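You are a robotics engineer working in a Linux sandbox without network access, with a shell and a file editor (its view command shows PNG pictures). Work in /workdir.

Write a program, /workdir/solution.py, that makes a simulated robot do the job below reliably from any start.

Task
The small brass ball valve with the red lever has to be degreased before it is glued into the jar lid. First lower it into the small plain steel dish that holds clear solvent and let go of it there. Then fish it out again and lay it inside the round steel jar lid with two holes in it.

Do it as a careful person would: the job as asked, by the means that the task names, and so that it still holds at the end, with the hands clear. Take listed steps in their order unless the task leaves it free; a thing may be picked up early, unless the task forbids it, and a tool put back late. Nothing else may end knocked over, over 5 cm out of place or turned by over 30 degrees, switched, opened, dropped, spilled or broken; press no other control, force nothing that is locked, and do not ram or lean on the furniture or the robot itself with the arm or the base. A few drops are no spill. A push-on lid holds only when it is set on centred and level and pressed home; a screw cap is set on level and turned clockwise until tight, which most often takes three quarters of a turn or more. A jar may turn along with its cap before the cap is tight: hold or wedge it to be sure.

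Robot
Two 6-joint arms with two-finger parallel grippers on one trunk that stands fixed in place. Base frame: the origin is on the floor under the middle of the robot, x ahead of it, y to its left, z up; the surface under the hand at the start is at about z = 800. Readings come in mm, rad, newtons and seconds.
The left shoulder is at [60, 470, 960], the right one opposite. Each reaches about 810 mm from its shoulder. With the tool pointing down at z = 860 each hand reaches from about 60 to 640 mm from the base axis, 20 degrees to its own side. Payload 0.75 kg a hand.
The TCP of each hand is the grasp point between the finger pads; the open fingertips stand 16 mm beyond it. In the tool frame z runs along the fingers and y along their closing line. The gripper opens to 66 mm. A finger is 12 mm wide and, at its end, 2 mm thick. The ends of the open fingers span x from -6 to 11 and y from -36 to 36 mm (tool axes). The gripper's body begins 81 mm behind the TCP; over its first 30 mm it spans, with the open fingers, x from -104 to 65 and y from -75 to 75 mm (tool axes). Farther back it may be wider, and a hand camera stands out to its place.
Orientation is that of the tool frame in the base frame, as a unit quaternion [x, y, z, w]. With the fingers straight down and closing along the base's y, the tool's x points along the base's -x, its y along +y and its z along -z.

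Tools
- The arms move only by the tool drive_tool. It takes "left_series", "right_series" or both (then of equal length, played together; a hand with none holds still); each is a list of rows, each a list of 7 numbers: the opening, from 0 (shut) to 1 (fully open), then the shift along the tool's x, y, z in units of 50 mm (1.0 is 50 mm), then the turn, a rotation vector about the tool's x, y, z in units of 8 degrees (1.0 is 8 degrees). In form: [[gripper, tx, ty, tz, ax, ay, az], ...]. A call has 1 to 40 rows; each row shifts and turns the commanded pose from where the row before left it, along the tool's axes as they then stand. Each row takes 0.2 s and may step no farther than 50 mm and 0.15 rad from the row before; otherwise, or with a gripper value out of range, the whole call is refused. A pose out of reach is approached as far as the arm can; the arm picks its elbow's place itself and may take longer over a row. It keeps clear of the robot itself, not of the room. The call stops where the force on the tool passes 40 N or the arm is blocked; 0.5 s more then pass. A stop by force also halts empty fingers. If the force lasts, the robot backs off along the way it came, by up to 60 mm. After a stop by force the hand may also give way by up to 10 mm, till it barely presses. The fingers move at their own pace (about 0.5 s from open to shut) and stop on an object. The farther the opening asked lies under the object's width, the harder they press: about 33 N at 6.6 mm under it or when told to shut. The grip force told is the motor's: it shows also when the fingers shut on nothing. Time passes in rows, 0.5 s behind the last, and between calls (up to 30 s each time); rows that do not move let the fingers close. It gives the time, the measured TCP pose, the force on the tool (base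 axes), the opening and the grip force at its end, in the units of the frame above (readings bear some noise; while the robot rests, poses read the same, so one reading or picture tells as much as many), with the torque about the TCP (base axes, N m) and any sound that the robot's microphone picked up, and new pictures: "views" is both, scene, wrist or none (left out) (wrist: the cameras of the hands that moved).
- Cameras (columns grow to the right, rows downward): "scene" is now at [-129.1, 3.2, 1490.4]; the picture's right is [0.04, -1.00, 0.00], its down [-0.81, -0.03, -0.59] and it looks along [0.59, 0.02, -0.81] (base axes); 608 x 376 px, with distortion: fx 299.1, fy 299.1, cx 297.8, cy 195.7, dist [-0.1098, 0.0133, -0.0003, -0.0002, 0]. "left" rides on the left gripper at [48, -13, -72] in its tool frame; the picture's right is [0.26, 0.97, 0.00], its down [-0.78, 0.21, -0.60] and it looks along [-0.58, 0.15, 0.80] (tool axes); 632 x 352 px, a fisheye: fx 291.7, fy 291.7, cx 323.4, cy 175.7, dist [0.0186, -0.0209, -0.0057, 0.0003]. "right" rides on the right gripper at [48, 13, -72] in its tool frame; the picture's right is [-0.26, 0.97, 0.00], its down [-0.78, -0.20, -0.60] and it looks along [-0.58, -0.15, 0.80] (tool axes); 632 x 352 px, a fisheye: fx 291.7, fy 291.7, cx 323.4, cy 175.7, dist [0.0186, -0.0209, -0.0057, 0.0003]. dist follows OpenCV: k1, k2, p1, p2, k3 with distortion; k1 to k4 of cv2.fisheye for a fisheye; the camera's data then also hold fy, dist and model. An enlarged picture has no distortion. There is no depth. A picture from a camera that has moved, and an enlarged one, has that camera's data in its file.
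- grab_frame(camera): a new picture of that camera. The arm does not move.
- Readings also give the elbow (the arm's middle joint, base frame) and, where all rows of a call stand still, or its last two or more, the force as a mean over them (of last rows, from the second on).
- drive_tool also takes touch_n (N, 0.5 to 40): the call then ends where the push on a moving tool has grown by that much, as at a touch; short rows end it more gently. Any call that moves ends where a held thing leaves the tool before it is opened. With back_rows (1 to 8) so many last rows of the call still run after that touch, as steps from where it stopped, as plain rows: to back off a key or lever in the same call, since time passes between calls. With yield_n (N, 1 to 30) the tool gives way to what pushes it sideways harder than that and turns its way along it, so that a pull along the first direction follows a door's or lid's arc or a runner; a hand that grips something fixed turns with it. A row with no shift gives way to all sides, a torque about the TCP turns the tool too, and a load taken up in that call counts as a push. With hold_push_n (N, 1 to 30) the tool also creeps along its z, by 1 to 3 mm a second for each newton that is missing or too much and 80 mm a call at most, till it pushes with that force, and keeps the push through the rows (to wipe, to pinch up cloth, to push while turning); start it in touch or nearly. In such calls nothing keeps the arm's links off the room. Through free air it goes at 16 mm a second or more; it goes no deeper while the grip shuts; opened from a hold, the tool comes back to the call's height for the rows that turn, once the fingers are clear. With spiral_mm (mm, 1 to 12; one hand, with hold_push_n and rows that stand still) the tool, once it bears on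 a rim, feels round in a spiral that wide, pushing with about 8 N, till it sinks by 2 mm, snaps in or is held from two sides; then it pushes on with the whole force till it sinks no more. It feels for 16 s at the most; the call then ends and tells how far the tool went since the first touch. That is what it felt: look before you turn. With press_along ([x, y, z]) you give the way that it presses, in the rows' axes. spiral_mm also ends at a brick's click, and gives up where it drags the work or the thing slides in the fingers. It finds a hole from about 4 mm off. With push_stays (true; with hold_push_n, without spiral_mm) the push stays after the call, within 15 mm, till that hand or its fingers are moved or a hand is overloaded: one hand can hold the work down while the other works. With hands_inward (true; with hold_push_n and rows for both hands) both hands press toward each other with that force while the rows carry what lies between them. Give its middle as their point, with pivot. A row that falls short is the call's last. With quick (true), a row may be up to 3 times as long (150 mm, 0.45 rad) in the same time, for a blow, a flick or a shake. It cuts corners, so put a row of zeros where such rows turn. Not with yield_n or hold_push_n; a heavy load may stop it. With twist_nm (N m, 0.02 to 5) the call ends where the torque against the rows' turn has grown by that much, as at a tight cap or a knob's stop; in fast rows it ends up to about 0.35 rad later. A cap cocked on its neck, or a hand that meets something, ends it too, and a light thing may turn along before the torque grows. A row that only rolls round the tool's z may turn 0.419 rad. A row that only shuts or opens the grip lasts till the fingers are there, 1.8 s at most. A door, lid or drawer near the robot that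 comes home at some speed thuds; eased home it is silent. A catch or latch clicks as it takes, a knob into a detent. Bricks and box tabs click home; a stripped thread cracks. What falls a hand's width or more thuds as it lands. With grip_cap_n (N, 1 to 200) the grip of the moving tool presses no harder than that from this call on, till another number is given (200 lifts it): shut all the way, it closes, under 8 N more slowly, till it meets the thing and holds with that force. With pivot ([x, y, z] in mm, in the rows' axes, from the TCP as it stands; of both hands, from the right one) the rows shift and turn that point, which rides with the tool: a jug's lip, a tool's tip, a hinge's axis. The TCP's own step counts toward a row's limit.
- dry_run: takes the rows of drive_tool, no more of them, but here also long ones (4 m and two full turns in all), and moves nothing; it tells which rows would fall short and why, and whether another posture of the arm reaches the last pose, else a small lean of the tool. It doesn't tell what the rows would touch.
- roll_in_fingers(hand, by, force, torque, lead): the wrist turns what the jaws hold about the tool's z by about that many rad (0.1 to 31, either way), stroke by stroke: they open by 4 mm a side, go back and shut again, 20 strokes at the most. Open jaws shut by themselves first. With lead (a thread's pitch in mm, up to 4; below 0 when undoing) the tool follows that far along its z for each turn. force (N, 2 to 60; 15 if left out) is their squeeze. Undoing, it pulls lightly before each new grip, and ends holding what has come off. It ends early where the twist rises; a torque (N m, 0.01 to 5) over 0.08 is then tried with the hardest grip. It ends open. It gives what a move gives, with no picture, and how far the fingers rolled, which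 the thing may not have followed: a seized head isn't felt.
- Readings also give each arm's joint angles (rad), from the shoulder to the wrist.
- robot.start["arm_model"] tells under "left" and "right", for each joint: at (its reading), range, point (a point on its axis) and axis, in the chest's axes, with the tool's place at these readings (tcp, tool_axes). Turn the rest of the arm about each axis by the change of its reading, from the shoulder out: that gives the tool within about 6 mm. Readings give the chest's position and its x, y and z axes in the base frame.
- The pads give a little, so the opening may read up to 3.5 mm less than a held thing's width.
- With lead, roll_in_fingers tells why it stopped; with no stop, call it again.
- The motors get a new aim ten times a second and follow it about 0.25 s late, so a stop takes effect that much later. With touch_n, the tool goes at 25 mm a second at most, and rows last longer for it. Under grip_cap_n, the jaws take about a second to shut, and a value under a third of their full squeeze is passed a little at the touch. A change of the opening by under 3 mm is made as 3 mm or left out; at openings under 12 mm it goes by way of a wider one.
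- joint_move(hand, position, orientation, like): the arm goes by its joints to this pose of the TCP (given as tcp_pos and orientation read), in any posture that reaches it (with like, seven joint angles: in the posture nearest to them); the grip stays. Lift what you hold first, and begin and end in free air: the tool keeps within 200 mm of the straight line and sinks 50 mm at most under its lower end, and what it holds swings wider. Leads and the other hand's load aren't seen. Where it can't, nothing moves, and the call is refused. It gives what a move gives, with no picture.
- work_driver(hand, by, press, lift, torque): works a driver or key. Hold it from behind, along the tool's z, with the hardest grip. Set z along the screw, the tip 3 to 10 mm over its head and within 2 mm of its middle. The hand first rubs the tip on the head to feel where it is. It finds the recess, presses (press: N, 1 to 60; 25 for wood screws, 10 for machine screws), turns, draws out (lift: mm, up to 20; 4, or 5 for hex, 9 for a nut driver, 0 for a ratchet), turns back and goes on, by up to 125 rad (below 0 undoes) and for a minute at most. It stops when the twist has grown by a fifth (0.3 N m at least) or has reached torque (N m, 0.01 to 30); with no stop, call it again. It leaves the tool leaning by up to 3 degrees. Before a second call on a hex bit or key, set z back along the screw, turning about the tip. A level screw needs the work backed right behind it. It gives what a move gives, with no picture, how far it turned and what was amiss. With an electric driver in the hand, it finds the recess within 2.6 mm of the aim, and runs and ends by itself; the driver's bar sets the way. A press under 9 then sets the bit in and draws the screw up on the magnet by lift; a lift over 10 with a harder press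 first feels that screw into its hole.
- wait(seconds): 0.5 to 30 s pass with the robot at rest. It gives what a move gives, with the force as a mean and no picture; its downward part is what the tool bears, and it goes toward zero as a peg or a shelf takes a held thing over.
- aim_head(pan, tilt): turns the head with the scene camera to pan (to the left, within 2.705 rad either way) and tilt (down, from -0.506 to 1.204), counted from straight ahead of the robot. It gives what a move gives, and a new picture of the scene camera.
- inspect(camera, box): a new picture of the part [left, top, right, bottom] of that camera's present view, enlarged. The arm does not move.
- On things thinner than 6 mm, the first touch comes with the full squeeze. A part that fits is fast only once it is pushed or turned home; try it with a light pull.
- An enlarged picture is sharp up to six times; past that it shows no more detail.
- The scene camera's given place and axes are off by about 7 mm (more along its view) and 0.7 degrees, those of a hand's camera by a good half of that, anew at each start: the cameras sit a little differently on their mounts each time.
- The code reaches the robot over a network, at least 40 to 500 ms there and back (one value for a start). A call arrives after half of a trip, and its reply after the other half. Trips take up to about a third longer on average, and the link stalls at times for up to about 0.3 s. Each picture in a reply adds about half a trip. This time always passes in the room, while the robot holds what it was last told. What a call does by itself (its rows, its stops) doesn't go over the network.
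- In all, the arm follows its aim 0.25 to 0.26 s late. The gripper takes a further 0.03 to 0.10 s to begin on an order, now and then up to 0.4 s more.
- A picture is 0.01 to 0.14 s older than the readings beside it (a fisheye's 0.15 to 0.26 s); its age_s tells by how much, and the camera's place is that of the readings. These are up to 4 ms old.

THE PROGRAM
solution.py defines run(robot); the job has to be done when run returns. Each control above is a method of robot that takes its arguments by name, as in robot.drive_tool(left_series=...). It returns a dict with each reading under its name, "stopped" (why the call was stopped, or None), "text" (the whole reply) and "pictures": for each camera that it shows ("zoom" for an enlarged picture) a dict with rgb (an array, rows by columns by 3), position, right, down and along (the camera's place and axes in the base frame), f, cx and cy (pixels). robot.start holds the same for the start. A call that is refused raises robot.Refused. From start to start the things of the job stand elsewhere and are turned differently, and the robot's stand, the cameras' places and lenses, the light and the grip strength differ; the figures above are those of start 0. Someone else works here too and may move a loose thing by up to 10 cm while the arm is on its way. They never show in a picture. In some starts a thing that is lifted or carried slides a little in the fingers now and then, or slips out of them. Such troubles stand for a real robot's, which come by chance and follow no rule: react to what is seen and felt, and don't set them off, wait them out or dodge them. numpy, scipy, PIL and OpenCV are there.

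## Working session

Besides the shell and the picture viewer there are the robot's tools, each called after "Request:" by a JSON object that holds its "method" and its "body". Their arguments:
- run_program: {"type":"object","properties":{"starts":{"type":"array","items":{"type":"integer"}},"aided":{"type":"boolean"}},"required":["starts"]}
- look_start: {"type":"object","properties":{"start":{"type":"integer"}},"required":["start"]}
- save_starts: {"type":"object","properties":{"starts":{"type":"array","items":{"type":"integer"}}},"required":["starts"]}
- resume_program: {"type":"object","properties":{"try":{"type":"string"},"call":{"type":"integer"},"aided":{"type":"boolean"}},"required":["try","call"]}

Start 0 reads:
clock: 0.0
left_tcp_pos: [325.4, 263.7, 1106.5]
left_orientation: [0.001, 1.0, 0.003, -0.003]
left_force: [0.9, 0.5, -0.2]
left_wrist_torque: [0.01, -0.02, -0.03]
left_finger_gap: 65.9
left_grip_force: 0.0
left_joint angles: [0.661, -0.061, 0.0, 1.485, 0.0, 1.726, 0.66]
left_elbow: [93.1, 444.9, 1263.0]
right_tcp_pos: [289.5, 6.4, 1017.1]
right_orientation: [-0.001, 1.0, -0.006, -0.003]
right_force: [-0.4, 1.8, 0.6]
right_wrist_torque: [0.01, -0.01, -0.01]
right_finger_gap: 65.9
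right_grip_force: 0.1
right_joint angles: [1.122, 0.702, 0.0, 0.648, 0.002, 1.808, 1.119]
right_elbow: [163.8, -255.1, 1150.9]
chest position: [0.0, -0.1, 960.1]
chest axes: [[1.0, -0.0002, 0.0], [0.0002, 1.0, 0.0], [0.0, 0.0, 1.0]]
head pan, tilt: [0.042, 0.942]
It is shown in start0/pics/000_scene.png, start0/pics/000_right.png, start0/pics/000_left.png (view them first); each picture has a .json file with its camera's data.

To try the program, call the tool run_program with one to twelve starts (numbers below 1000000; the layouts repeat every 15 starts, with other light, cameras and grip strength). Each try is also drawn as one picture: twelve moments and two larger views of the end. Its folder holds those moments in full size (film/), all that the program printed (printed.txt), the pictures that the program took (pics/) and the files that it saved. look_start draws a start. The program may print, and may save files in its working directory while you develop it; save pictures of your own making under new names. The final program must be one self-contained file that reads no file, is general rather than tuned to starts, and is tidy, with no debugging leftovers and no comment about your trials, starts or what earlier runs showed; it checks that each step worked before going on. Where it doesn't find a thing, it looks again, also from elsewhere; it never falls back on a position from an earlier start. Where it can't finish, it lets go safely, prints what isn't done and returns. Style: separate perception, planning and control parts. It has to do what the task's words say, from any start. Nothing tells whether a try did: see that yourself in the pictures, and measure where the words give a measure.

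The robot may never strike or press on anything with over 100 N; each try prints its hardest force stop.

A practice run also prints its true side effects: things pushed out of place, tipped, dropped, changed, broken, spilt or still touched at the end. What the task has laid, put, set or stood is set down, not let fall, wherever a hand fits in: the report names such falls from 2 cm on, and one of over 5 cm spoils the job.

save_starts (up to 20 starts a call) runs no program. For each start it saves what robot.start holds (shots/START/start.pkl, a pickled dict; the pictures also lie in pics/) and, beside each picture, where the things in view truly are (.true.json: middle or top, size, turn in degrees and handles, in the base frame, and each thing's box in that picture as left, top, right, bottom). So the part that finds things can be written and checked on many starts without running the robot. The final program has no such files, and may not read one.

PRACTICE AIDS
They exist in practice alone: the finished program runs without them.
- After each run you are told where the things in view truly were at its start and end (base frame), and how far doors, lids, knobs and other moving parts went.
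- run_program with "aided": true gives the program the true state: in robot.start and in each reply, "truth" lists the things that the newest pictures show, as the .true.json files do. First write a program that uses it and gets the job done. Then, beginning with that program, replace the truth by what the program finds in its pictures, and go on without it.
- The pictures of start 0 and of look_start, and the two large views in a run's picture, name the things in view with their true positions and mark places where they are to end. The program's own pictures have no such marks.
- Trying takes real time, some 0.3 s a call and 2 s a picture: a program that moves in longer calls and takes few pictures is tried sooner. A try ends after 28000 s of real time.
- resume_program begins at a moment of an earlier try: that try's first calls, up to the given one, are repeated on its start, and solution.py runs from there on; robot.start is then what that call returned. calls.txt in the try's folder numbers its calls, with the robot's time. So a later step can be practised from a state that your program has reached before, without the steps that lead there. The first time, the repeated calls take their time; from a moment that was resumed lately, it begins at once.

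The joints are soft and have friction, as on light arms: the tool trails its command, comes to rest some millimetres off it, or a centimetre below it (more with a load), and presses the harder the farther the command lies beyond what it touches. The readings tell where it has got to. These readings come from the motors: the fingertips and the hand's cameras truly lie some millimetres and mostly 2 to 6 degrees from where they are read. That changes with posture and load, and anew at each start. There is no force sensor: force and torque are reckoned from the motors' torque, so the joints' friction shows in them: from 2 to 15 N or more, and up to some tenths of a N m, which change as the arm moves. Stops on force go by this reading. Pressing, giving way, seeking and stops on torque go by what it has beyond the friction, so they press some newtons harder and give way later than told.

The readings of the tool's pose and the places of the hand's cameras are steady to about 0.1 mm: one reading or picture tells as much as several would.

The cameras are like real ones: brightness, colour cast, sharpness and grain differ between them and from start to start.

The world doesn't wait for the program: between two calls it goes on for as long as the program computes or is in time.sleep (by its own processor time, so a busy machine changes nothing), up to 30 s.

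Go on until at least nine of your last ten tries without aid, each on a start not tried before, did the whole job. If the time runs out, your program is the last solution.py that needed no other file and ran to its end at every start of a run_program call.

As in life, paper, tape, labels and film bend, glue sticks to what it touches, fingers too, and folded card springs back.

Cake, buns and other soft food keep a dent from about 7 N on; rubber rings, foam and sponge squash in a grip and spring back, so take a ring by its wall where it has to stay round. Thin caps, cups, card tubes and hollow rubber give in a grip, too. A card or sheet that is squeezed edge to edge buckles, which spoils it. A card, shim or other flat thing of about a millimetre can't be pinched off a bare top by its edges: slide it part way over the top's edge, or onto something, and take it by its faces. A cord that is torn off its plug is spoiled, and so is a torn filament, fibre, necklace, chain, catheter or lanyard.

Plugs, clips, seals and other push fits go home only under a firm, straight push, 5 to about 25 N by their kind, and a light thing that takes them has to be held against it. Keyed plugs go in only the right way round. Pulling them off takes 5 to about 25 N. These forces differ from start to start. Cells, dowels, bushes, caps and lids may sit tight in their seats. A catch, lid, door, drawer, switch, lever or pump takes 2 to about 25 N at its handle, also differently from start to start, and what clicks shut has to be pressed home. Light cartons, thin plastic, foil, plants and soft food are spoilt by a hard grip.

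```bash
cd /workdir && ls -laR . | head -50 && cat start0/pics/*.json && nproc && free -g && python3 --version
```

```text
.:
total 16
drwxr-xr-x  4 agent agent 4096 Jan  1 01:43 .
drwxr-xr-x 22 root  root  4096 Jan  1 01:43 ..
drwxr-xr-x  2 agent agent 4096 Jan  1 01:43 pics
drwxr-xr-x  3 agent agent 4096 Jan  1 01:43 start0

./pics:
total 8
drwxr-xr-x 2 agent agent 4096 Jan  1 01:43 .
drwxr-xr-x 4 agent agent 4096 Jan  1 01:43 ..

./start0:
total 12
drwxr-xr-x 3 agent agent 4096 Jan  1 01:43 .
drwxr-xr-x 4 agent agent 4096 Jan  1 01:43 ..
drwxr-xr-x 2 agent agent 4096 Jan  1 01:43 pics

./start0/pics:
total 904
drwxr-xr-x 2 agent agent   4096 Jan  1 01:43 .
drwxr-xr-x 3 agent agent   4096 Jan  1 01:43 ..
-rw-r--r-- 1 agent agent    272 Jan  1  1970 000_left.json
-rw-r--r-- 1 agent agent 273836 Jan  1  1970 000_left.png
-rw-r--r-- 1 agent agent    274 Jan  1  1970 000_right.json
-rw-r--r-- 1 agent agent 301180 Jan  1  1970 000_right.png
-rw-r--r-- 1 agent agent    275 Jan  1  1970 000_scene.json
-rw-r--r-- 1 agent agent 327062 Jan  1  1970 000_scene.png
{"position": [276.4, 249.9, 1179.4], "right": [-0.2556, 0.9667, 0.0082], "down": [0.7806, 0.2013, 0.5918], "along": [0.5706, 0.1576, -0.806], "f": 291.7, "cx": 323.4, "cy": 175.7, "fy": 291.7, "dist": [0.0186, -0.0209, -0.0057, 0.0003], "model": "fisheye", "age_s": 0.226}{"position": [242.4, 21.1, 1090.4], "right": [0.2534, 0.9673, -0.0147], "down": [0.7807, -0.1955, 0.5935], "along": [0.5711, -0.1618, -0.8047], "f": 291.7, "cx": 323.4, "cy": 175.7, "fy": 291.7, "dist": [0.0186, -0.0209, -0.0057, 0.0003], "model": "fisheye", "age_s": 0.213}{"position": [-129.1, 3.2, 1490.4], "right": [0.0417, -0.9991, 0.0], "down": [-0.8079, -0.0337, -0.5883], "along": [0.5878, 0.0245, -0.8086], "f": 299.1, "cx": 297.8, "cy": 195.7, "fy":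 299.1, "dist": [-0.1098, 0.0133, -0.0003, -0.0002, 0], "model": "radial", "age_s": 0.048}2
               total        used        free      shared  buff/cache   available
Mem:               3           0           3           0           0           3
Swap:              0           0           0
Python 3.13.15
```

View /workdir/start0/pics/000_scene.png

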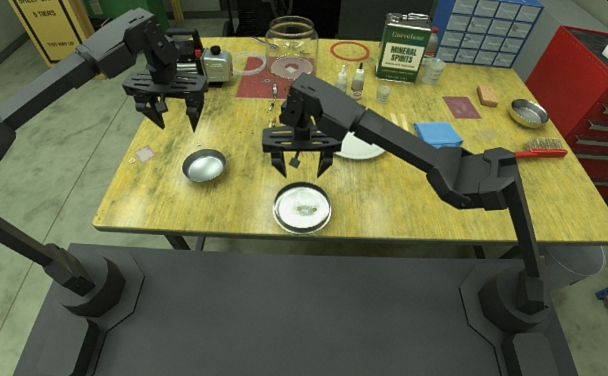

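View /workdir/start0/pics/000_right.png

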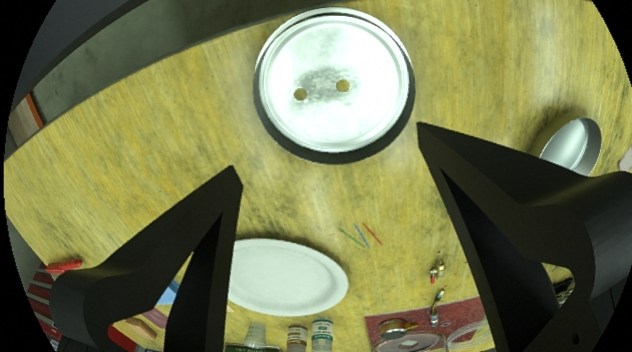

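View /workdir/start0/pics/000_left.png

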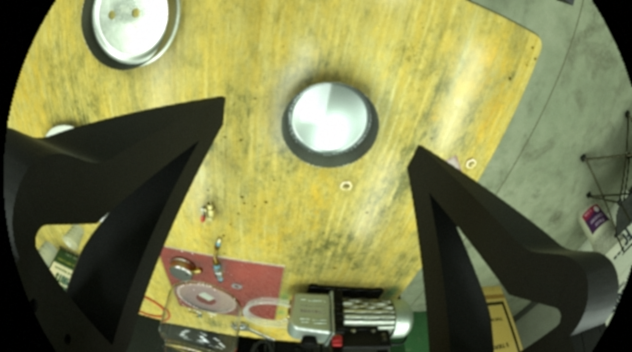

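Request:
{"method": "save_starts", "body": {"starts": [0,1,2,3,4,5,6,7,8,9,10,11,12,13,14]}}

```text
shots/0: start.pkl, 
shots/1: start.pkl, 
shots/2: start.pkl, 
shots/3: start.pkl, 
shots/4: start.pkl, 
shots/5: start.pkl, 
shots/6: start.pkl, 
shots/7: start.pkl, 
shots/8: start.pkl, 
shots/9: start.pkl, 
shots/10: start.pkl, 
shots/11: start.pkl, 
shots/12: start.pkl, 
shots/13: start.pkl, 
shots/14: start.pkl, 
```

Request:
{"method": "look_start", "body": {"start": 1}}

```text
clock: 0.0
left_tcp_pos: [302.0, 185.3, 1102.5]
left_orientation: [0.001, 1.0, 0.005, -0.004]
left_force: [0.5, -0.1, -0.2]
left_wrist_torque: [-0.02, 0.0, -0.02]
left_finger_gap: 66.0
left_grip_force: 0.0
left_joint angles: [0.866, 0.068, 0.0, 1.347, 0.0, 1.738, 0.864]
left_elbow: [112.1, 408.8, 1255.0]
right_tcp_pos: [342.6, -88.9, 1017.1]
right_orientation: [-0.001, 1.0, -0.006, -0.004]
right_force: [0.0, 0.3, 0.0]
right_wrist_torque: [-0.01, 0.02, -0.01]
right_finger_gap: 66.0
right_grip_force: 0.1
right_joint angles: [0.934, 0.422, 0.0, 1.122, 0.0, 1.611, 0.93]
right_elbow: [165.9, -328.0, 1209.1]
chest position: [-0.0, -0.0, 960.0]
chest axes: [[1.0, 0.0, 0.0], [0.0, 1.0, 0.0], [0.0, 0.0, 1.0]]
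head pan, tilt: [-0.316, 1.018]
pictures: runs/002_start1/pics/000_scene.png, runs/002_start1/pics/000_right.png, runs/002_start1/pics/000_left.png
```

```bash
cd /workdir && ls -R shots/0 runs; cat shots/0/pics/*scene.true.json; echo; python3 -c "
import pickle
d=pickle.load(open('shots/0/start.pkl','rb'))
for k,v in d.items():
    if k=='pictures':
        for c,p in v.items(): print(c,{a:(b if a!='rgb' else b.shape) for a,b in p.items()})
    else: print(k,v)
"; pip list 2>/dev/null
```

```text
runs:
002_start1

runs/002_start1:
pics

runs/002_start1/pics:
000_left.json
000_left.png
000_right.json
000_right.png
000_scene.json
000_scene.png

shots/0:
pics
start.pkl

shots/0/pics:
000_left.json
000_left.png
000_right.json
000_right.png
000_scene.json
000_scene.png

stopped None
text clock: 0.0
left_tcp_pos: [325.4, 263.7, 1106.5]
left_orientation: [0.001, 1.0, 0.003, -0.003]
left_force: [0.9, 0.5, -0.2]
left_wrist_torque: [0.01, -0.02, -0.03]
left_finger_gap: 65.9
left_grip_force: 0.0
left_joint angles: [0.661, -0.061, 0.0, 1.485, 0.0, 1.726, 0.66]
left_elbow: [93.1, 444.9, 1263.0]
right_tcp_pos: [289.5, 6.4, 1017.1]
right_orientation: [-0.001, 1.0, -0.006, -0.003]
right_force: [-0.4, 1.8, 0.6]
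right_wrist_torque: [0.01, -0.01, -0.01]
right_finger_gap: 65.9
right_grip_force: 0.1
right_joint angles: [1.122, 0.702, 0.0, 0.648, 0.002, 1.808, 1.119]
right_elbow: [163.8, -255.1, 1150.9]
chest position: [0.0, -0.1, 960.1]
chest axes: [[1.0, -0.0002, 0.0], [0.0002, 1.0, 0.0], [0.0, 0.0, 1.0]]
head pan, tilt: [0.042, 0.942]
clock 0.0
left_tcp_pos [325.4, 263.7, 1106.5]
left_orientation [0.001, 1.0, 0.003, -0.003]
left_force [0.9, 0.5, -0.2]
left_wrist_torque [0.01, -0.02, -0.03]
left_finger_gap 65.9
left_grip_force 0.0
left_joint angles [0.661, -0.061, 0.0, 1.485, 0.0, 1.726, 0.66]
left_elbow [93.1, 444.9, 1263.0]
right_tcp_pos [289.5, 6.4, 1017.1]
right_orientation [-0.001, 1.0, -0.006, -0.003]
right_force [-0.4, 1.8, 0.6]
right_wrist_torque [0.01, -0.01, -0.01]
right_finger_gap 65.9
right_grip_force 0.1
right_joint angles [1.122, 0.702, 0.0, 0.648, 0.002, 1.808, 1.119]
right_elbow [163.8, -255.1, 1150.9]
chest position [0.0, -0.1, 960.1]
chest axes [[1.0, -0.0002, 0.0], [0.0002, 1.0, 0.0], [0.0, 0.0, 1.0]]
head pan, tilt [0.042, 0.942]
scene {'position': array([-129.1,    3.2, 1490.4]), 'right': array([ 0.0417, -0.9991,  0.    ]), 'down': array([-0.8079, -0.0337, -0.5883]), 'along': array([ 0.5878,  0.0245, -0.8086]), 'f': 299.1, 'cx': 297.8, 'cy': 195.7, 'fy': 299.1, 'dist': array([-0.1098,  0.0133, -0.0003, -0.0002,  0.    ]), 'model': 'radial', 'age_s': 0.048, 'rgb': (376, 608, 3)}
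right {'position': array([ 242.4,   21.1, 1090.4]), 'right': array([ 0.2534,  0.9673, -0.0147]), 'down': array([ 0.7807, -0.1955,  0.5935]), 'along': array([ 0.5711, -0.1618, -0.8047]), 'f': 291.7, 'cx': 323.4, 'cy': 175.7, 'fy': 291.7, 'dist': array([ 0.0186, -0.0209, -0.0057,  0.0003]), 'model': 'fisheye', 'age_s': 0.213, 'rgb': (352, 632, 3)}
left {'position': array([ 276.4,  249.9, 1179.4]), 'right': array([-0.2556,  0.9667,  0.0082]), 'down': array([0.7806, 0.2013, 0.5918]), 'along': array([ 0.5706,  0.1576, -0.806 ]), 'f': 291.7, 'cx': 323.4, 'cy': 175.7, 'fy': 291.7, 'dist': array([ 0.0186, -0.0209, -0.0057,  0.0003]), 'model': 'fisheye', 'age_s': 0.226, 'rgb': (352, 632, 3)}
arm_model {'left': {'at': [0.66078, -0.06074, 0.0, 1.48597, -0.00035, 1.72665, 0.65921], 'range': [[-3.05433, 3.05433], [-1.81514, 1.22173], [0.0, 0.0], [0.03491, 3.10669], [-3.05433, 3.05433], [-1.8326, 2.19911], [-3.05433, 3.05433]], 'point': [[60.0, 470.0, -48.0], [60.0, 470.0, 0.0], [60.0, 470.0, 0.0], [92.6, 444.7, 303.1], [248.8, 323.2, 332.1], [326.9, 262.5, 346.6], [326.1, 263.2, 241.8]], 'axis': [[0.0, 0.0, -1.0], [0.6138, 0.7895, 0.0], [0.0, 0.0, 0.0], [0.6138, 0.7895, 0.0], [-0.7811, 0.6073, -0.145], [0.6137, 0.7895, 0.0003], [0.0079, -0.0065, 0.9999]], 'slides': [False, False, False, False, False, False, False], 'tcp': [325.4, 263.8, 146.8], 'tool_axes': [[-1.0, 0.0008, 0.0071], [0.0009, 1.0, 0.0065], [-0.0071, 0.0065, -1.0]]}, 'right': {'at': [1.12137, 0.70162, 0.0, 0.64717, 0.00122, 1.80781, 1.11876], 'range': [[-3.05433, 3.05433], [-1.81514, 1.22173], [0.0, 0.0], [0.03491, 3.10669], [-3.05433, 3.05433], [-1.8326, 2.19911], [-3.05433, 3.05433]], 'point': [[60.0, -470.0, -48.1], [60.0, -470.0, 0.0], [60.0, -470.0, 0.0], [163.9, -254.6, 190.7], [248.6, -78.9, 234.8], [291.0, 8.9,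 256.8], [290.2, 7.6, 152.0]], 'axis': [[0.0, 0.0, 1.0], [-0.9007, 0.4344, 0.0], [0.0, 0.0, 0.0], [-0.9007, 0.4344, 0.0], [0.4238, 0.8786, 0.2202], [-0.9008, 0.4342, 0.0011], [-0.0075, -0.013, -0.9999]], 'slides': [False, False, False, False, False, False, False], 'tcp': [289.6, 6.4, 57.1], 'tool_axes': [[-1.0, -0.0021, 0.0067], [-0.0022, 0.9999, -0.0129], [-0.0067, -0.013, -0.9999]]}}cat: 'shots/0/pics/*scene.true.json': No such file or directory
```

View /workdir/runs/002_start1/pics/000_scene.png

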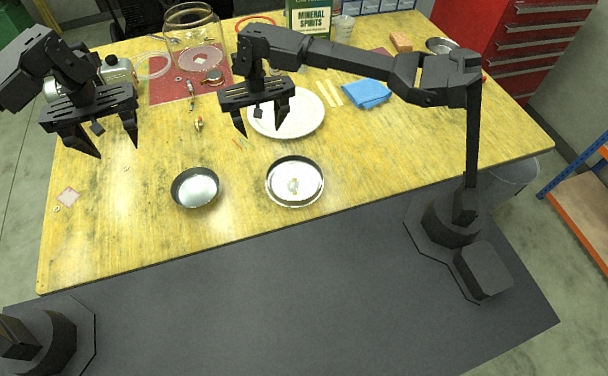

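```bash
cd /workdir && find . -name "*true*" | head; mkdir -p work && cat > work/mont.py <<'E'
import sys,cv2,numpy as np
def mont(files,cols,out,scale=1):
    ims=[cv2.imread(f) if isinstance(f,str) else f for f in files]
    h=max(i.shape[0] for i in ims);w=max(i.shape[1] for i in ims)
    rows=(len(ims)+cols-1)//cols
    M=np.zeros((rows*h,cols*w,3),np.uint8)
    for k,i in enumerate(ims):
        M[k//cols*h:k//cols*h+i.shape[0],k%cols*w:k%cols*w+i.shape[1]]=i
    if scale!=1: M=cv2.resize(M,None,fx=scale,fy=scale,interpolation=cv2.INTER_AREA if scale<1 else cv2.INTER_CUBIC)
    cv2.imwrite(out,M)
if __name__=='__main__':
    mont(sys.argv[4:],int(sys.argv[2]),sys.argv[1],float(sys.argv[3]))
E
python3 work/mont.py work/m1.png 3 1 shots/{0,1,2,3,4,5,6,7,8}/pics/000_scene.png; python3 work/mont.py work/m2.png 3 1 shots/{9,10,11,12,13,14}/pics/000_scene.png
python3 -c "
import pickle
for s in range(15):
    d=pickle.load(open(f'shots/{s}/start.pkl','rb'))
    p=d['pictures']['scene']
    print(s,d['left_tcp_pos'],d['right_tcp_pos'],d['head pan, tilt'],p['position'],p['f'],p['rgb'].shape,d['pictures']['left']['f'],d['pictures']['left']['rgb'].shape, d['chest position'], 'truth' in d)
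"; python3 -c "
import cv2,numpy,scipy,PIL;print(cv2.__version__,numpy.__version__,scipy.__version__)"; python3 -c "import matplotlib"; python3 -c "import sklearn";  python3 -c "import torch"; which gcc g++
```

```text
0 [325.4, 263.7, 1106.5] [289.5, 6.4, 1017.1] [0.042, 0.942] [-129.1    3.2 1490.4] 299.1 (376, 608, 3) 291.7 (352, 632, 3) [0.0, -0.1, 960.1] False
1 [302.0, 185.3, 1102.5] [342.6, -88.9, 1017.1] [-0.316, 1.018] [-137.7  -22.6 1484.6] 302.0 (376, 608, 3) 291.7 (352, 632, 3) [-0.0, -0.0, 960.0] False
2 [303.2, 288.6, 1108.0] [349.3, -57.9, 1017.6] [0.007, 1.016] [-1.3410e+02  6.0000e-01  1.4847e+03] 293.4 (376, 608, 3) 291.7 (352, 632, 3) [-0.2, 0.0, 960.1] False
3 [310.0, 281.2, 1143.7] [351.9, -39.6, 1016.9] [0.054, 0.958] [-130.2    4.2 1489. ] 343.0 (376, 608, 3) 291.7 (352, 632, 3) [-0.1, -0.0, 959.9] False
4 [295.7, 195.7, 1109.4] [348.4, -61.5, 1017.2] [0.387, 1.038] [-141.    27.  1483.1] 294.4 (376, 608, 3) 291.7 (352, 632, 3) [-0.0, -0.1, 960.0] False
5 [400.2, 226.5, 1019.1] [283.3, -61.5, 1063.7] [-0.307, 0.866] [-128.2  -24.9 1496.4] 335.5 (376, 608, 3) 291.7 (352, 632, 3) [0.0, 0.0, 960.0] False
6 [342.6, 239.2, 1076.6] [334.4, -115.0, 1018.2] [-0.284, 0.894] [-129.3  -22.8 1494. ] 363.1 (376, 608, 3) 291.7 (352, 632, 3) [0.0, 0.1, 960.0] False
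7 [318.7, 155.8, 1074.7] [326.1, -138.1, 1018.8] [-0.096, 1.051] [-136.9   -6.7 1482.2] 306.2 (376, 608, 3) 291.7 (352, 632, 3) [-0.1, 0.0, 960.1] False
8 [332.3, 254.8, 1079.4] [289.4, -22.8, 1058.5] [-0.143, 1.063] [-138.1   -9.9 1481.5] 332.0 (376, 608, 3) 291.7 (352, 632, 3) [-0.0, 0.1, 959.9] False
9 [363.3, 359.3, 1134.3] [395.0, -610.8, 1026.1] [-0.044, 0.813] [-121.4   -3.7 1500.8] 324.2 (376, 608, 3) 291.7 (352, 632, 3) [0.2, 0.0, 960.0] False
10 [340.3, 407.1, 1095.0] [353.5, -25.1, 1016.4] [0.014, 0.974] [-1.3110e+02  1.0000e+00  1.4878e+03] 307.7 (376, 608, 3) 291.7 (352, 632, 3) [0.0, 0.0, 960.0] False
11 [306.3, 178.3, 1122.2] [288.3, -35.5, 1084.6] [0.3, 0.812] [-125.    25.4 1501.1] 340.2 (376, 608, 3) 291.7 (352, 632, 3) [0.1, 0.2, 959.9] False
12 [301.4, 290.5, 1120.5] [348.6, -61.5, 1017.7] [0.351, 0.794] [-125.6   29.7 1502.5] 365.7 (376, 608, 3) 291.7 (352, 632, 3) [0.1, -0.2, 960.0] False
13 [284.6, 211.5, 1141.8] [350.8, -46.1, 1017.5] [0.454, 0.871] [-133.    36.2 1496. ] 312.9 (376, 608, 3) 291.7 (352, 632, 3) [0.0, -0.1, 960.0] False
14 [412.1, 421.5, 1094.4] [288.7, -24.2, 1039.0] [0.045, 0.871] [-124.7    3.7 1495.9] 293.8 (376, 608, 3) 291.7 (352, 632, 3) [-0.0, -0.2, 960.0] False
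4.12.0 2.3.5 1.16.1Traceback (most recent call last):
  File "<string>", line 1, in <module>
    import matplotlib
ModuleNotFoundError: No module named 'matplotlib'
Traceback (most recent call last):
  File "<string>", line 1, in <module>
    import sklearn
ModuleNotFoundError: No module named 'sklearn'
Traceback (most recent call last):
  File "<string>", line 1, in <module>
    import torch
ModuleNotFoundError: No module named 'torch'
which: no gcc in (/usr/local/sbin:/usr/local/bin:/usr/sbin:/usr/bin:/sbin:/bin)
which: no g++ in (/usr/local/sbin:/usr/local/bin:/usr/sbin:/usr/bin:/sbin:/bin)
```

View /workdir/work/m1.png

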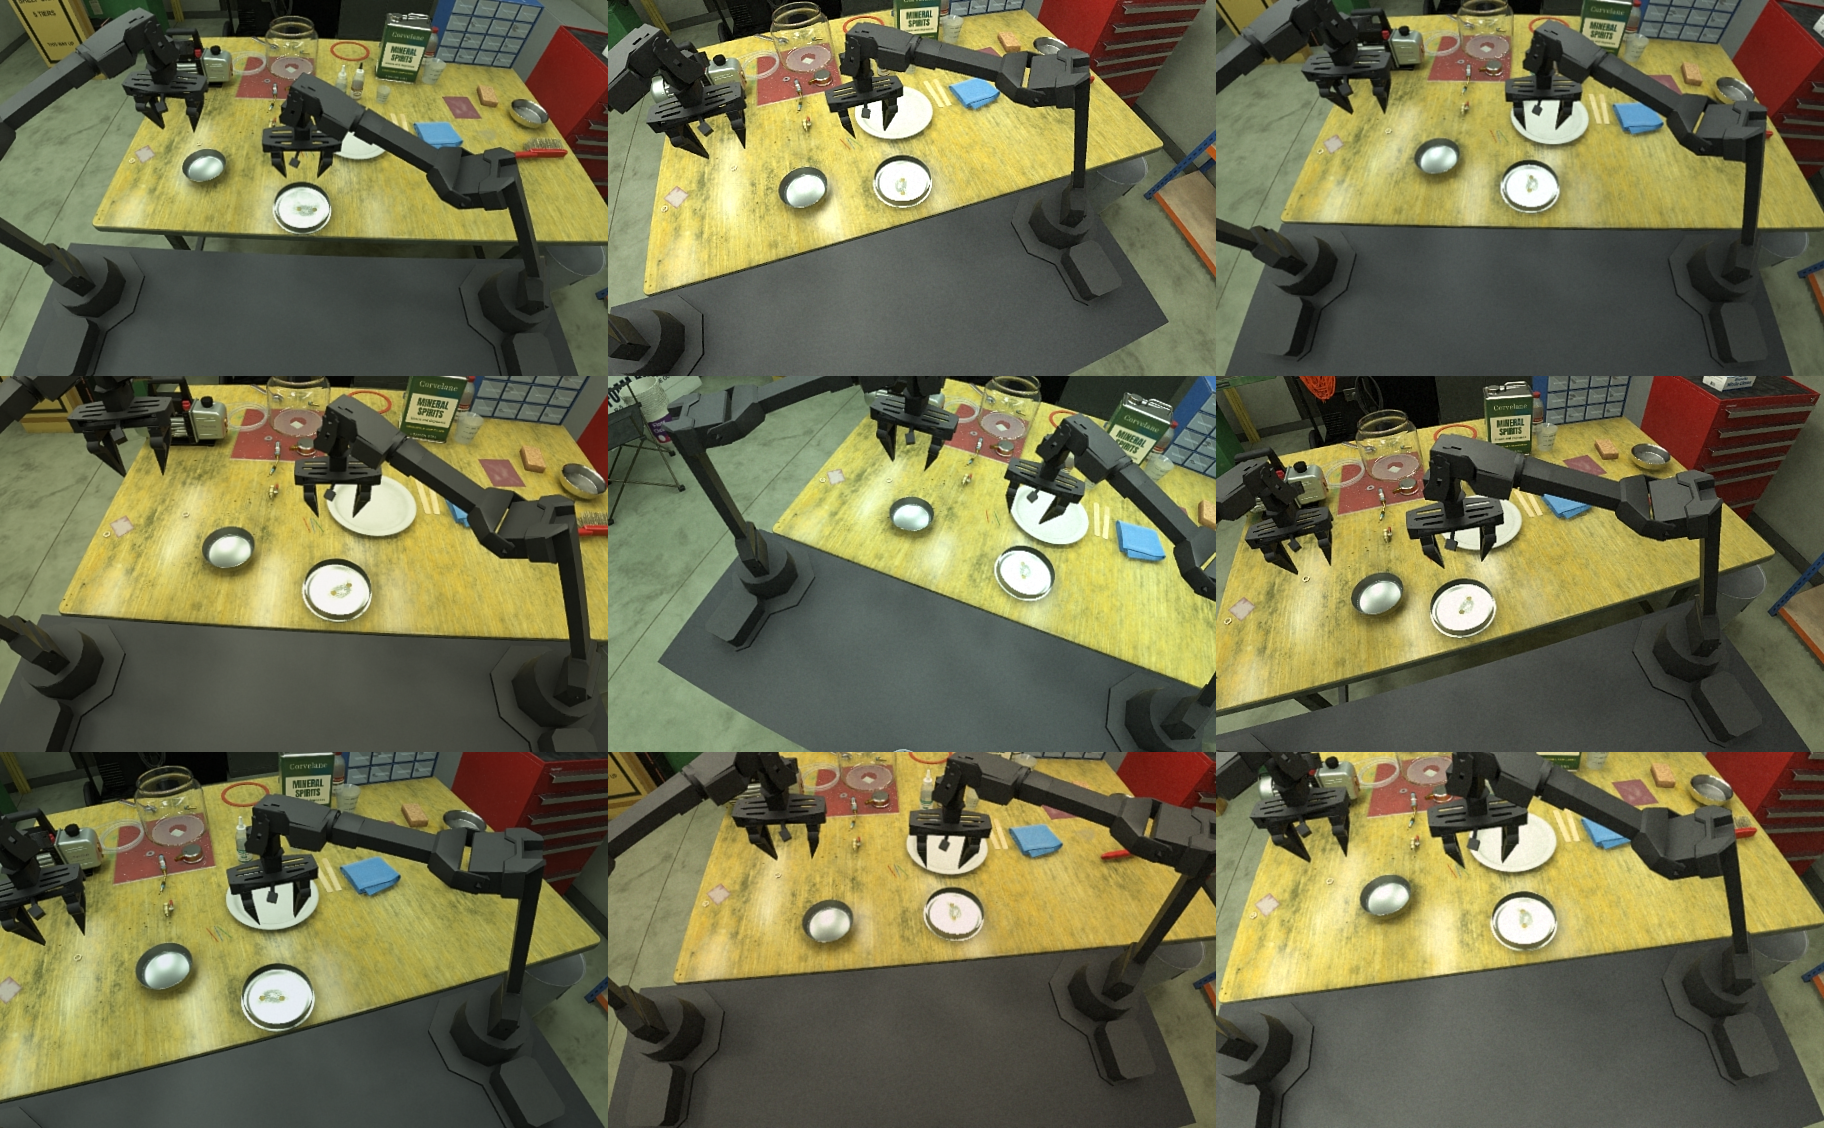

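View /workdir/work/m2.png

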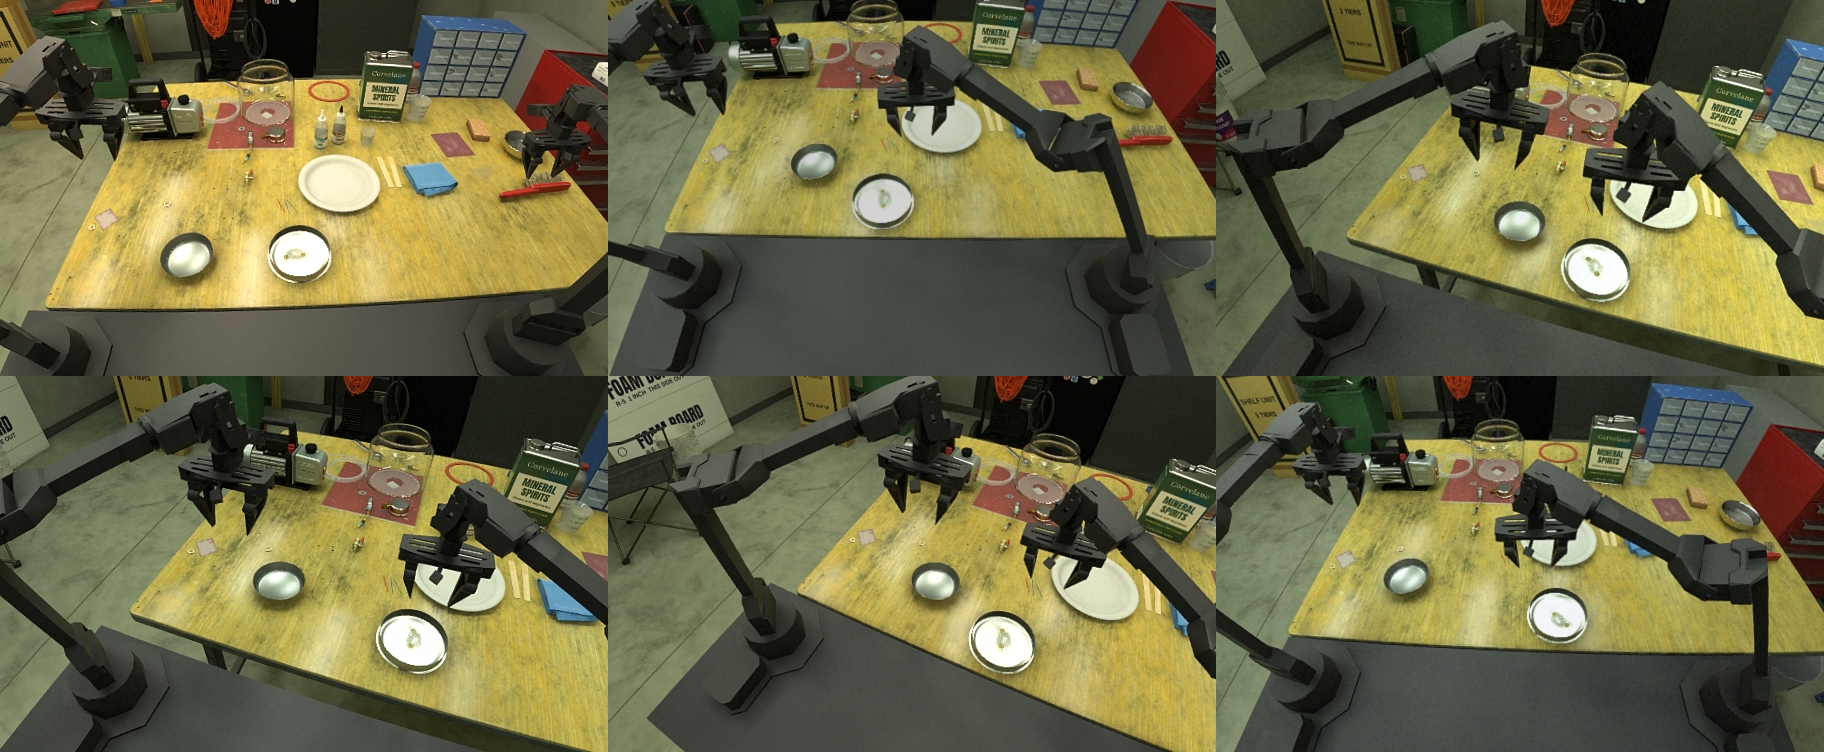

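```bash
cd /workdir && cat > solution.py <<'E'
import numpy as np
def run(robot):
    print(robot.start.keys())
    print(robot.start.get('truth'))
    r=robot.inspect(camera='scene',box=[200,110,300,200]); print(r['text']); print({k:(v if k!='rgb' else v.shape) for k,v in r['pictures']['zoom'].items()}); print(r.get('truth'))
    r=robot.inspect(camera='scene',box=[150,220,340,300])
    r=robot.inspect(camera='scene',box=[200,80,320,160])
    r=robot.inspect(camera='scene',box=[480,90,600,200])
    r=robot.grab_frame(camera='left'); print(r['text'])
E
```

```text
(no output)
```

Request:
{"method": "run_program", "body": {"starts": [9], "aided": true}}

```text
start 9: the program ran to its end; ended at 1 s after 5 calls; force stops 0; side effects: none; picture: runs/003_start9/film.png
truly, at the start (base frame, mm): 
truly, at the end (base frame, mm): 
dict_keys(['stopped', 'text', 'clock', 'left_tcp_pos', 'left_orientation', 'left_force', 'left_wrist_torque', 'left_finger_gap', 'left_grip_force', 'left_joint angles', 'left_elbow', 'right_tcp_pos', 'right_orientation', 'right_force', 'right_wrist_torque', 'right_finger_gap', 'right_grip_force', 'right_joint angles', 'right_elbow', 'chest position', 'chest axes', 'head pan, tilt', 'truth', 'pictures', 'arm_model'])
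[]
4.13 times; it has an f, cx and cy of its own
{'position': array([-121.4,   -3.8, 1500.8]), 'right': array([-0.0439, -0.999 ,  0.    ]), 'down': array([-0.7259,  0.0319, -0.6871]), 'along': array([ 0.6864, -0.0302, -0.7266]), 'f': 1337.4, 'cx': 504.7, 'cy': 359.6, 'age_s': 0.038, 'rgb': (378, 608, 3)}
[]
taken
```

```bash
cd /workdir && ls -R runs/003_start9; cat runs/003_start9/calls.txt; python3 work/mont.py work/m1.png 2 1.4 runs/003_start9/pics/*zoom*.png
```

```text
runs/003_start9:
calls.txt
film
film.png
pics
printed.txt
solution.py

runs/003_start9/film:
00_0s.png
01_0s.png
02_0s.png
03_0s.png
04_0s.png
05_0s.png
06_1s.png
07_1s.png
08_1s.png
09_1s.png
10_1s.png
11_1s.png

runs/003_start9/pics:
000_left.json
000_left.png
000_right.json
000_right.png
000_scene.json
000_scene.png
001_zoom.json
001_zoom.png
002_zoom.json
002_zoom.png
003_zoom.json
003_zoom.png
004_zoom.json
004_zoom.png
005_left.json
005_left.png
1 0.1 s inspect
2 0.2 s inspect
3 0.3 s inspect
4 0.4 s inspect
5 0.5 s grab_frame
```

View /workdir/work/m1.png

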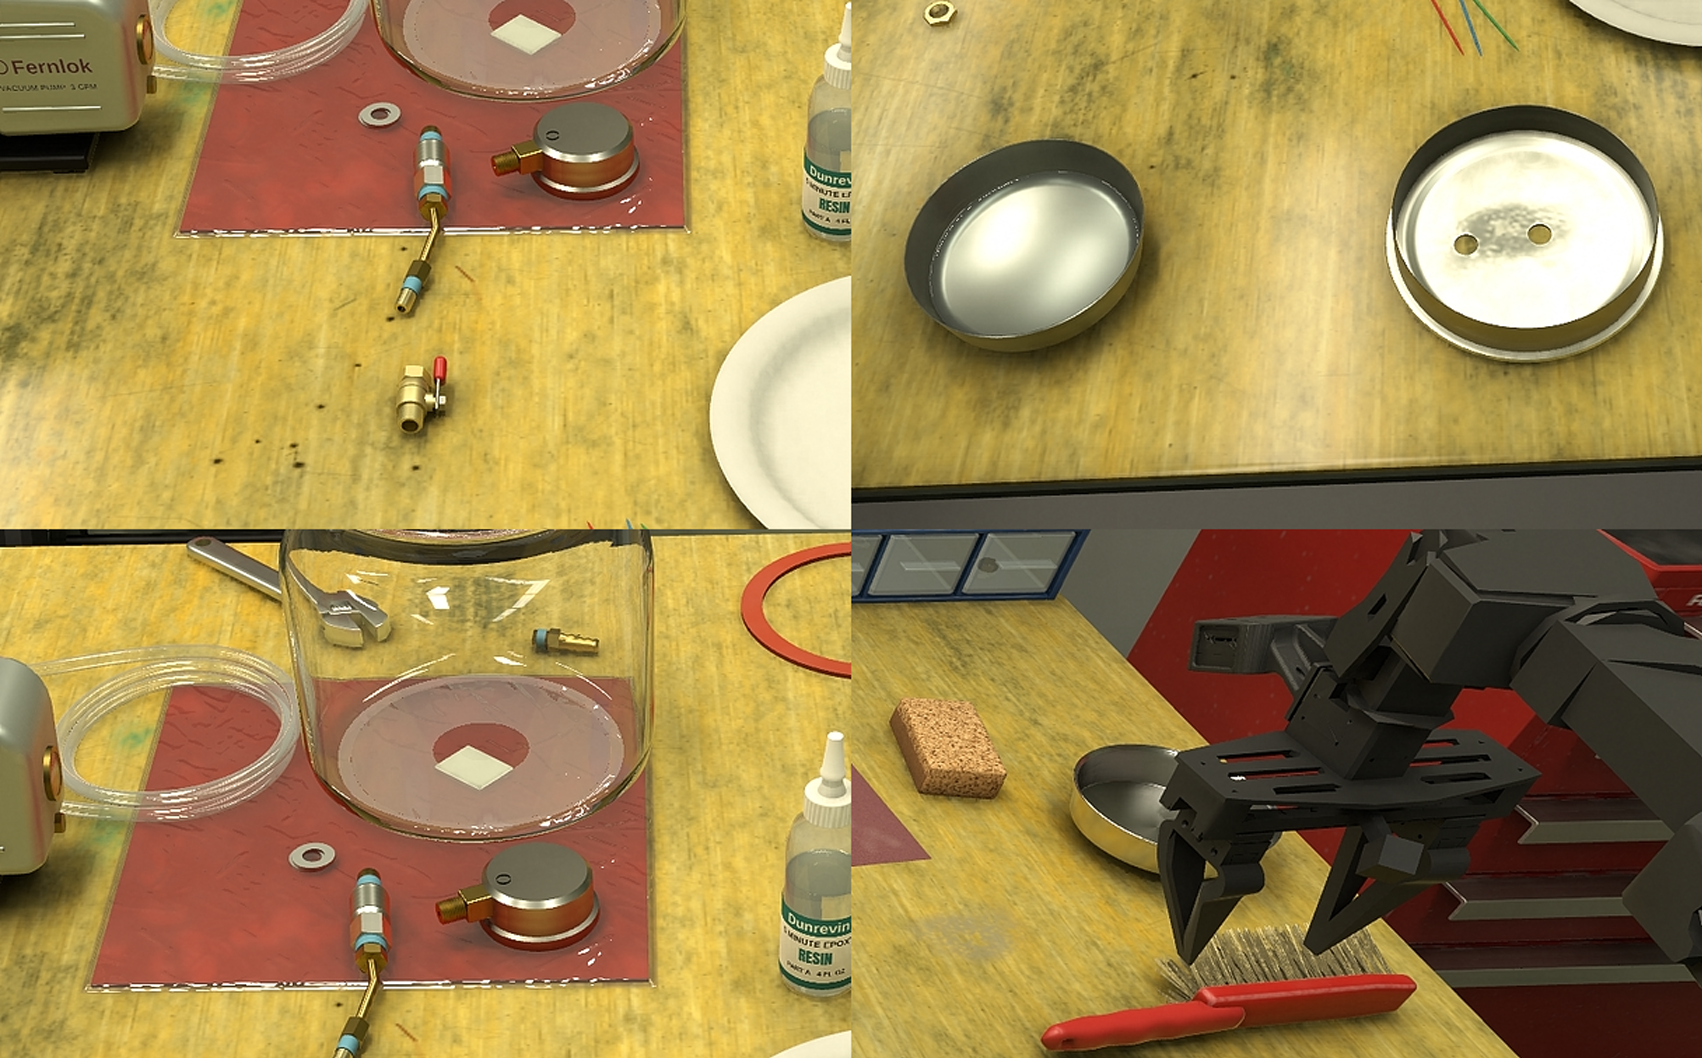

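View /workdir/runs/003_start9/film.png

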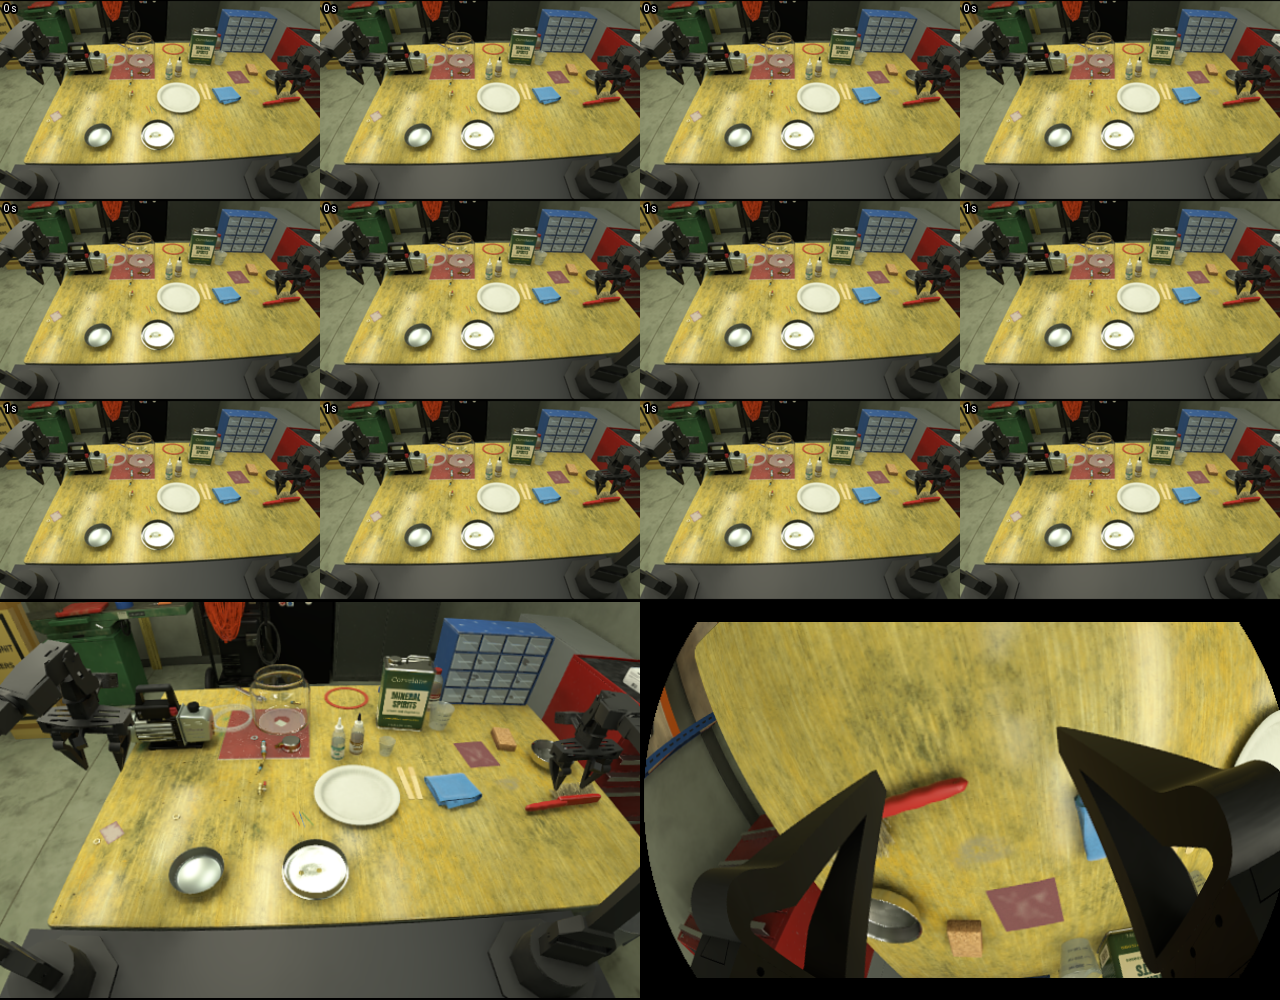

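```bash
cd /workdir && cat > work/geo.py <<'E'
import numpy as np, cv2, json
def load(path):
    d=json.load(open(path.replace('.png','.json')))
    for k in ('position','right','down','along','dist'):
        if k in d: d[k]=np.array(d[k],float)
    d['rgb']=cv2.imread(path)[:,:,::-1].copy()
    return d
def Rof(p): return np.array([p['right'],p['down'],p['along']]).T
def K(p): return np.array([[p['f'],0,p['cx']],[0,p.get('fy',p['f']),p['cy']],[0,0,1.]])
def rays(p,uv):
    uv=np.asarray(uv,float).reshape(-1,1,2)
    m=p.get('model')
    if m=='fisheye': n=cv2.fisheye.undistortPoints(uv,K(p),np.array(p['dist']))
    elif m=='radial': n=cv2.undistortPointsIter(uv,K(p),np.array(p['dist']),None,None,(3,50,1e-8))
    else: n=(uv-[p['cx'],p['cy']])/p['f']
    n=n.reshape(-1,2); d=np.c_[n,np.ones(len(n))]
    return d@Rof(p).T
def onplane(p,uv,z=800):
    d=rays(p,uv); t=(z-p['position'][2])/d[:,2]
    return p['position']+d*t[:,None]
E
python3 -c "
import sys; sys.path.insert(0,'work')
from geo import *
np.set_printoptions(precision=1,suppress=True)
p=load('runs/003_start9/pics/001_zoom.png')
print('valve',onplane(p,np.array([[415,395],[410,427],[414,368],[441,360],[441,400]])/1.4,807))
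print('fitting',onplane(p,np.array([[403,308],[430,130]])/1.4,805))
print('plate',onplane(p,np.array([[710,415]])/1.4,815))
p=load('runs/003_start9/pics/002_zoom.png')
print('dish',onplane(p,(np.array([[905,270],[1143,205],[1060,140],[990,338]])-[851,0])/1.4,825))
print('lid',onplane(p,(np.array([[1392,215],[1658,215],[1525,106],[1525,328]])-[851,0])/1.4,822))
print('holes',onplane(p,(np.array([[1465,243],[1540,234]])-[851,0])/1.4,801))
print('edge',onplane(p,(np.array([[860,488],[1690,456]])-[851,0])/1.4,800))
p=load('runs/003_start9/pics/000_scene.png')
print('plate',onplane(p,[[339,183]],810),'dish2',onplane(p,[[520,145]],810))
"
```

```text
valve [[621.4 121.  807. ]
 [596.7 122.1 807. ]
 [643.  122.9 807. ]
 [648.9 108.5 807. ]
 [616.8 106.8 807. ]]
fitting [[696.  132.7 805. ]
 [867.2 127.2 805. ]]
plate [[590.5 -36.9 815. ]]
dish [[309.1 314.8 825. ]
 [346.4 189.5 825. ]
 [395.  245.2 825. ]
 [265.1 259.1 825. ]]
lid [[ 335.4   47.3  822. ]
 [ 328.7 -104.6  822. ]
 [ 410.8  -32.5  822. ]
 [ 260.2  -25.2  822. ]]
holes [[328.4   6.2 801. ]
 [332.6 -37.6 801. ]]
edge [[ 196.7  317.   800. ]
 [ 195.1 -107.7  800. ]]
plate [[ 578.9 -160.5  810. ]] dish2 [[ 751.9 -862.6  810. ]]
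```

```bash
cd /workdir && cat > solution.py <<'E'
import numpy as np, pickle
from scipy.spatial.transform import Rotation as Rot
np.set_printoptions(precision=1,suppress=True)
def pose(r,h): return np.array(r[h+'_tcp_pos']),Rot.from_quat(r[h+'_orientation'])
def rows(p0,R0,p1,R1,g,step=30,ang=0.12,n=None):
    rv=(R0.inv()*R1).as_rotvec()
    n=n or max(1,int(np.ceil(max(np.linalg.norm(p1-p0)/step,np.linalg.norm(rv)/ang))))
    out=[]
    for i in range(n):
        R=R0*Rot.from_rotvec(rv*i/n)
        out.append([g,*(R.inv().apply((p1-p0)/n)/50),*(rv/n/np.radians(8))])
    return [[float(x) for x in r] for r in out]
DOWN=Rot.from_quat([0,1,0,0])
def run(robot):
    r=robot.start
    for i in range(2):
        r=robot.drive_tool(left_series=[[1,0,0,0,0,0,0]]*2); print(r['left_tcp_pos'],r['left_orientation'],r['left_force'])
    print(r['text'])
    pl,Rl=pose(r,'left');pr,Rr=pose(r,'right')
    tl=np.array([300,520,1100.]);tr=np.array([300,-520,1100.])
    r=robot.drive_tool(left_series=rows(pl,Rl,tl,DOWN,1,n=16),right_series=rows(pr,Rr,tr,DOWN,1,n=16))
    print(r['text'])
    r=robot.aim_head(pan=0.15,tilt=0.85)
    print(r['text'])
    p=r['pictures']['scene']
    def px(P):
        d=np.array(P)-p['position']; c=np.array([d@p['right'],d@p['down'],d@p['along']]); return np.array([p['cx'],p['cy']])+p['f']*c[:2]/c[2]
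    for P,w in (([620,120,800],52),([340,110,800],110)):
        u,v=px(P)
        robot.inspect(camera='scene',box=[int(u-w),int(v-w*.618),int(u+w),int(v+w*.618)])
E
```

```text
(no output)
```

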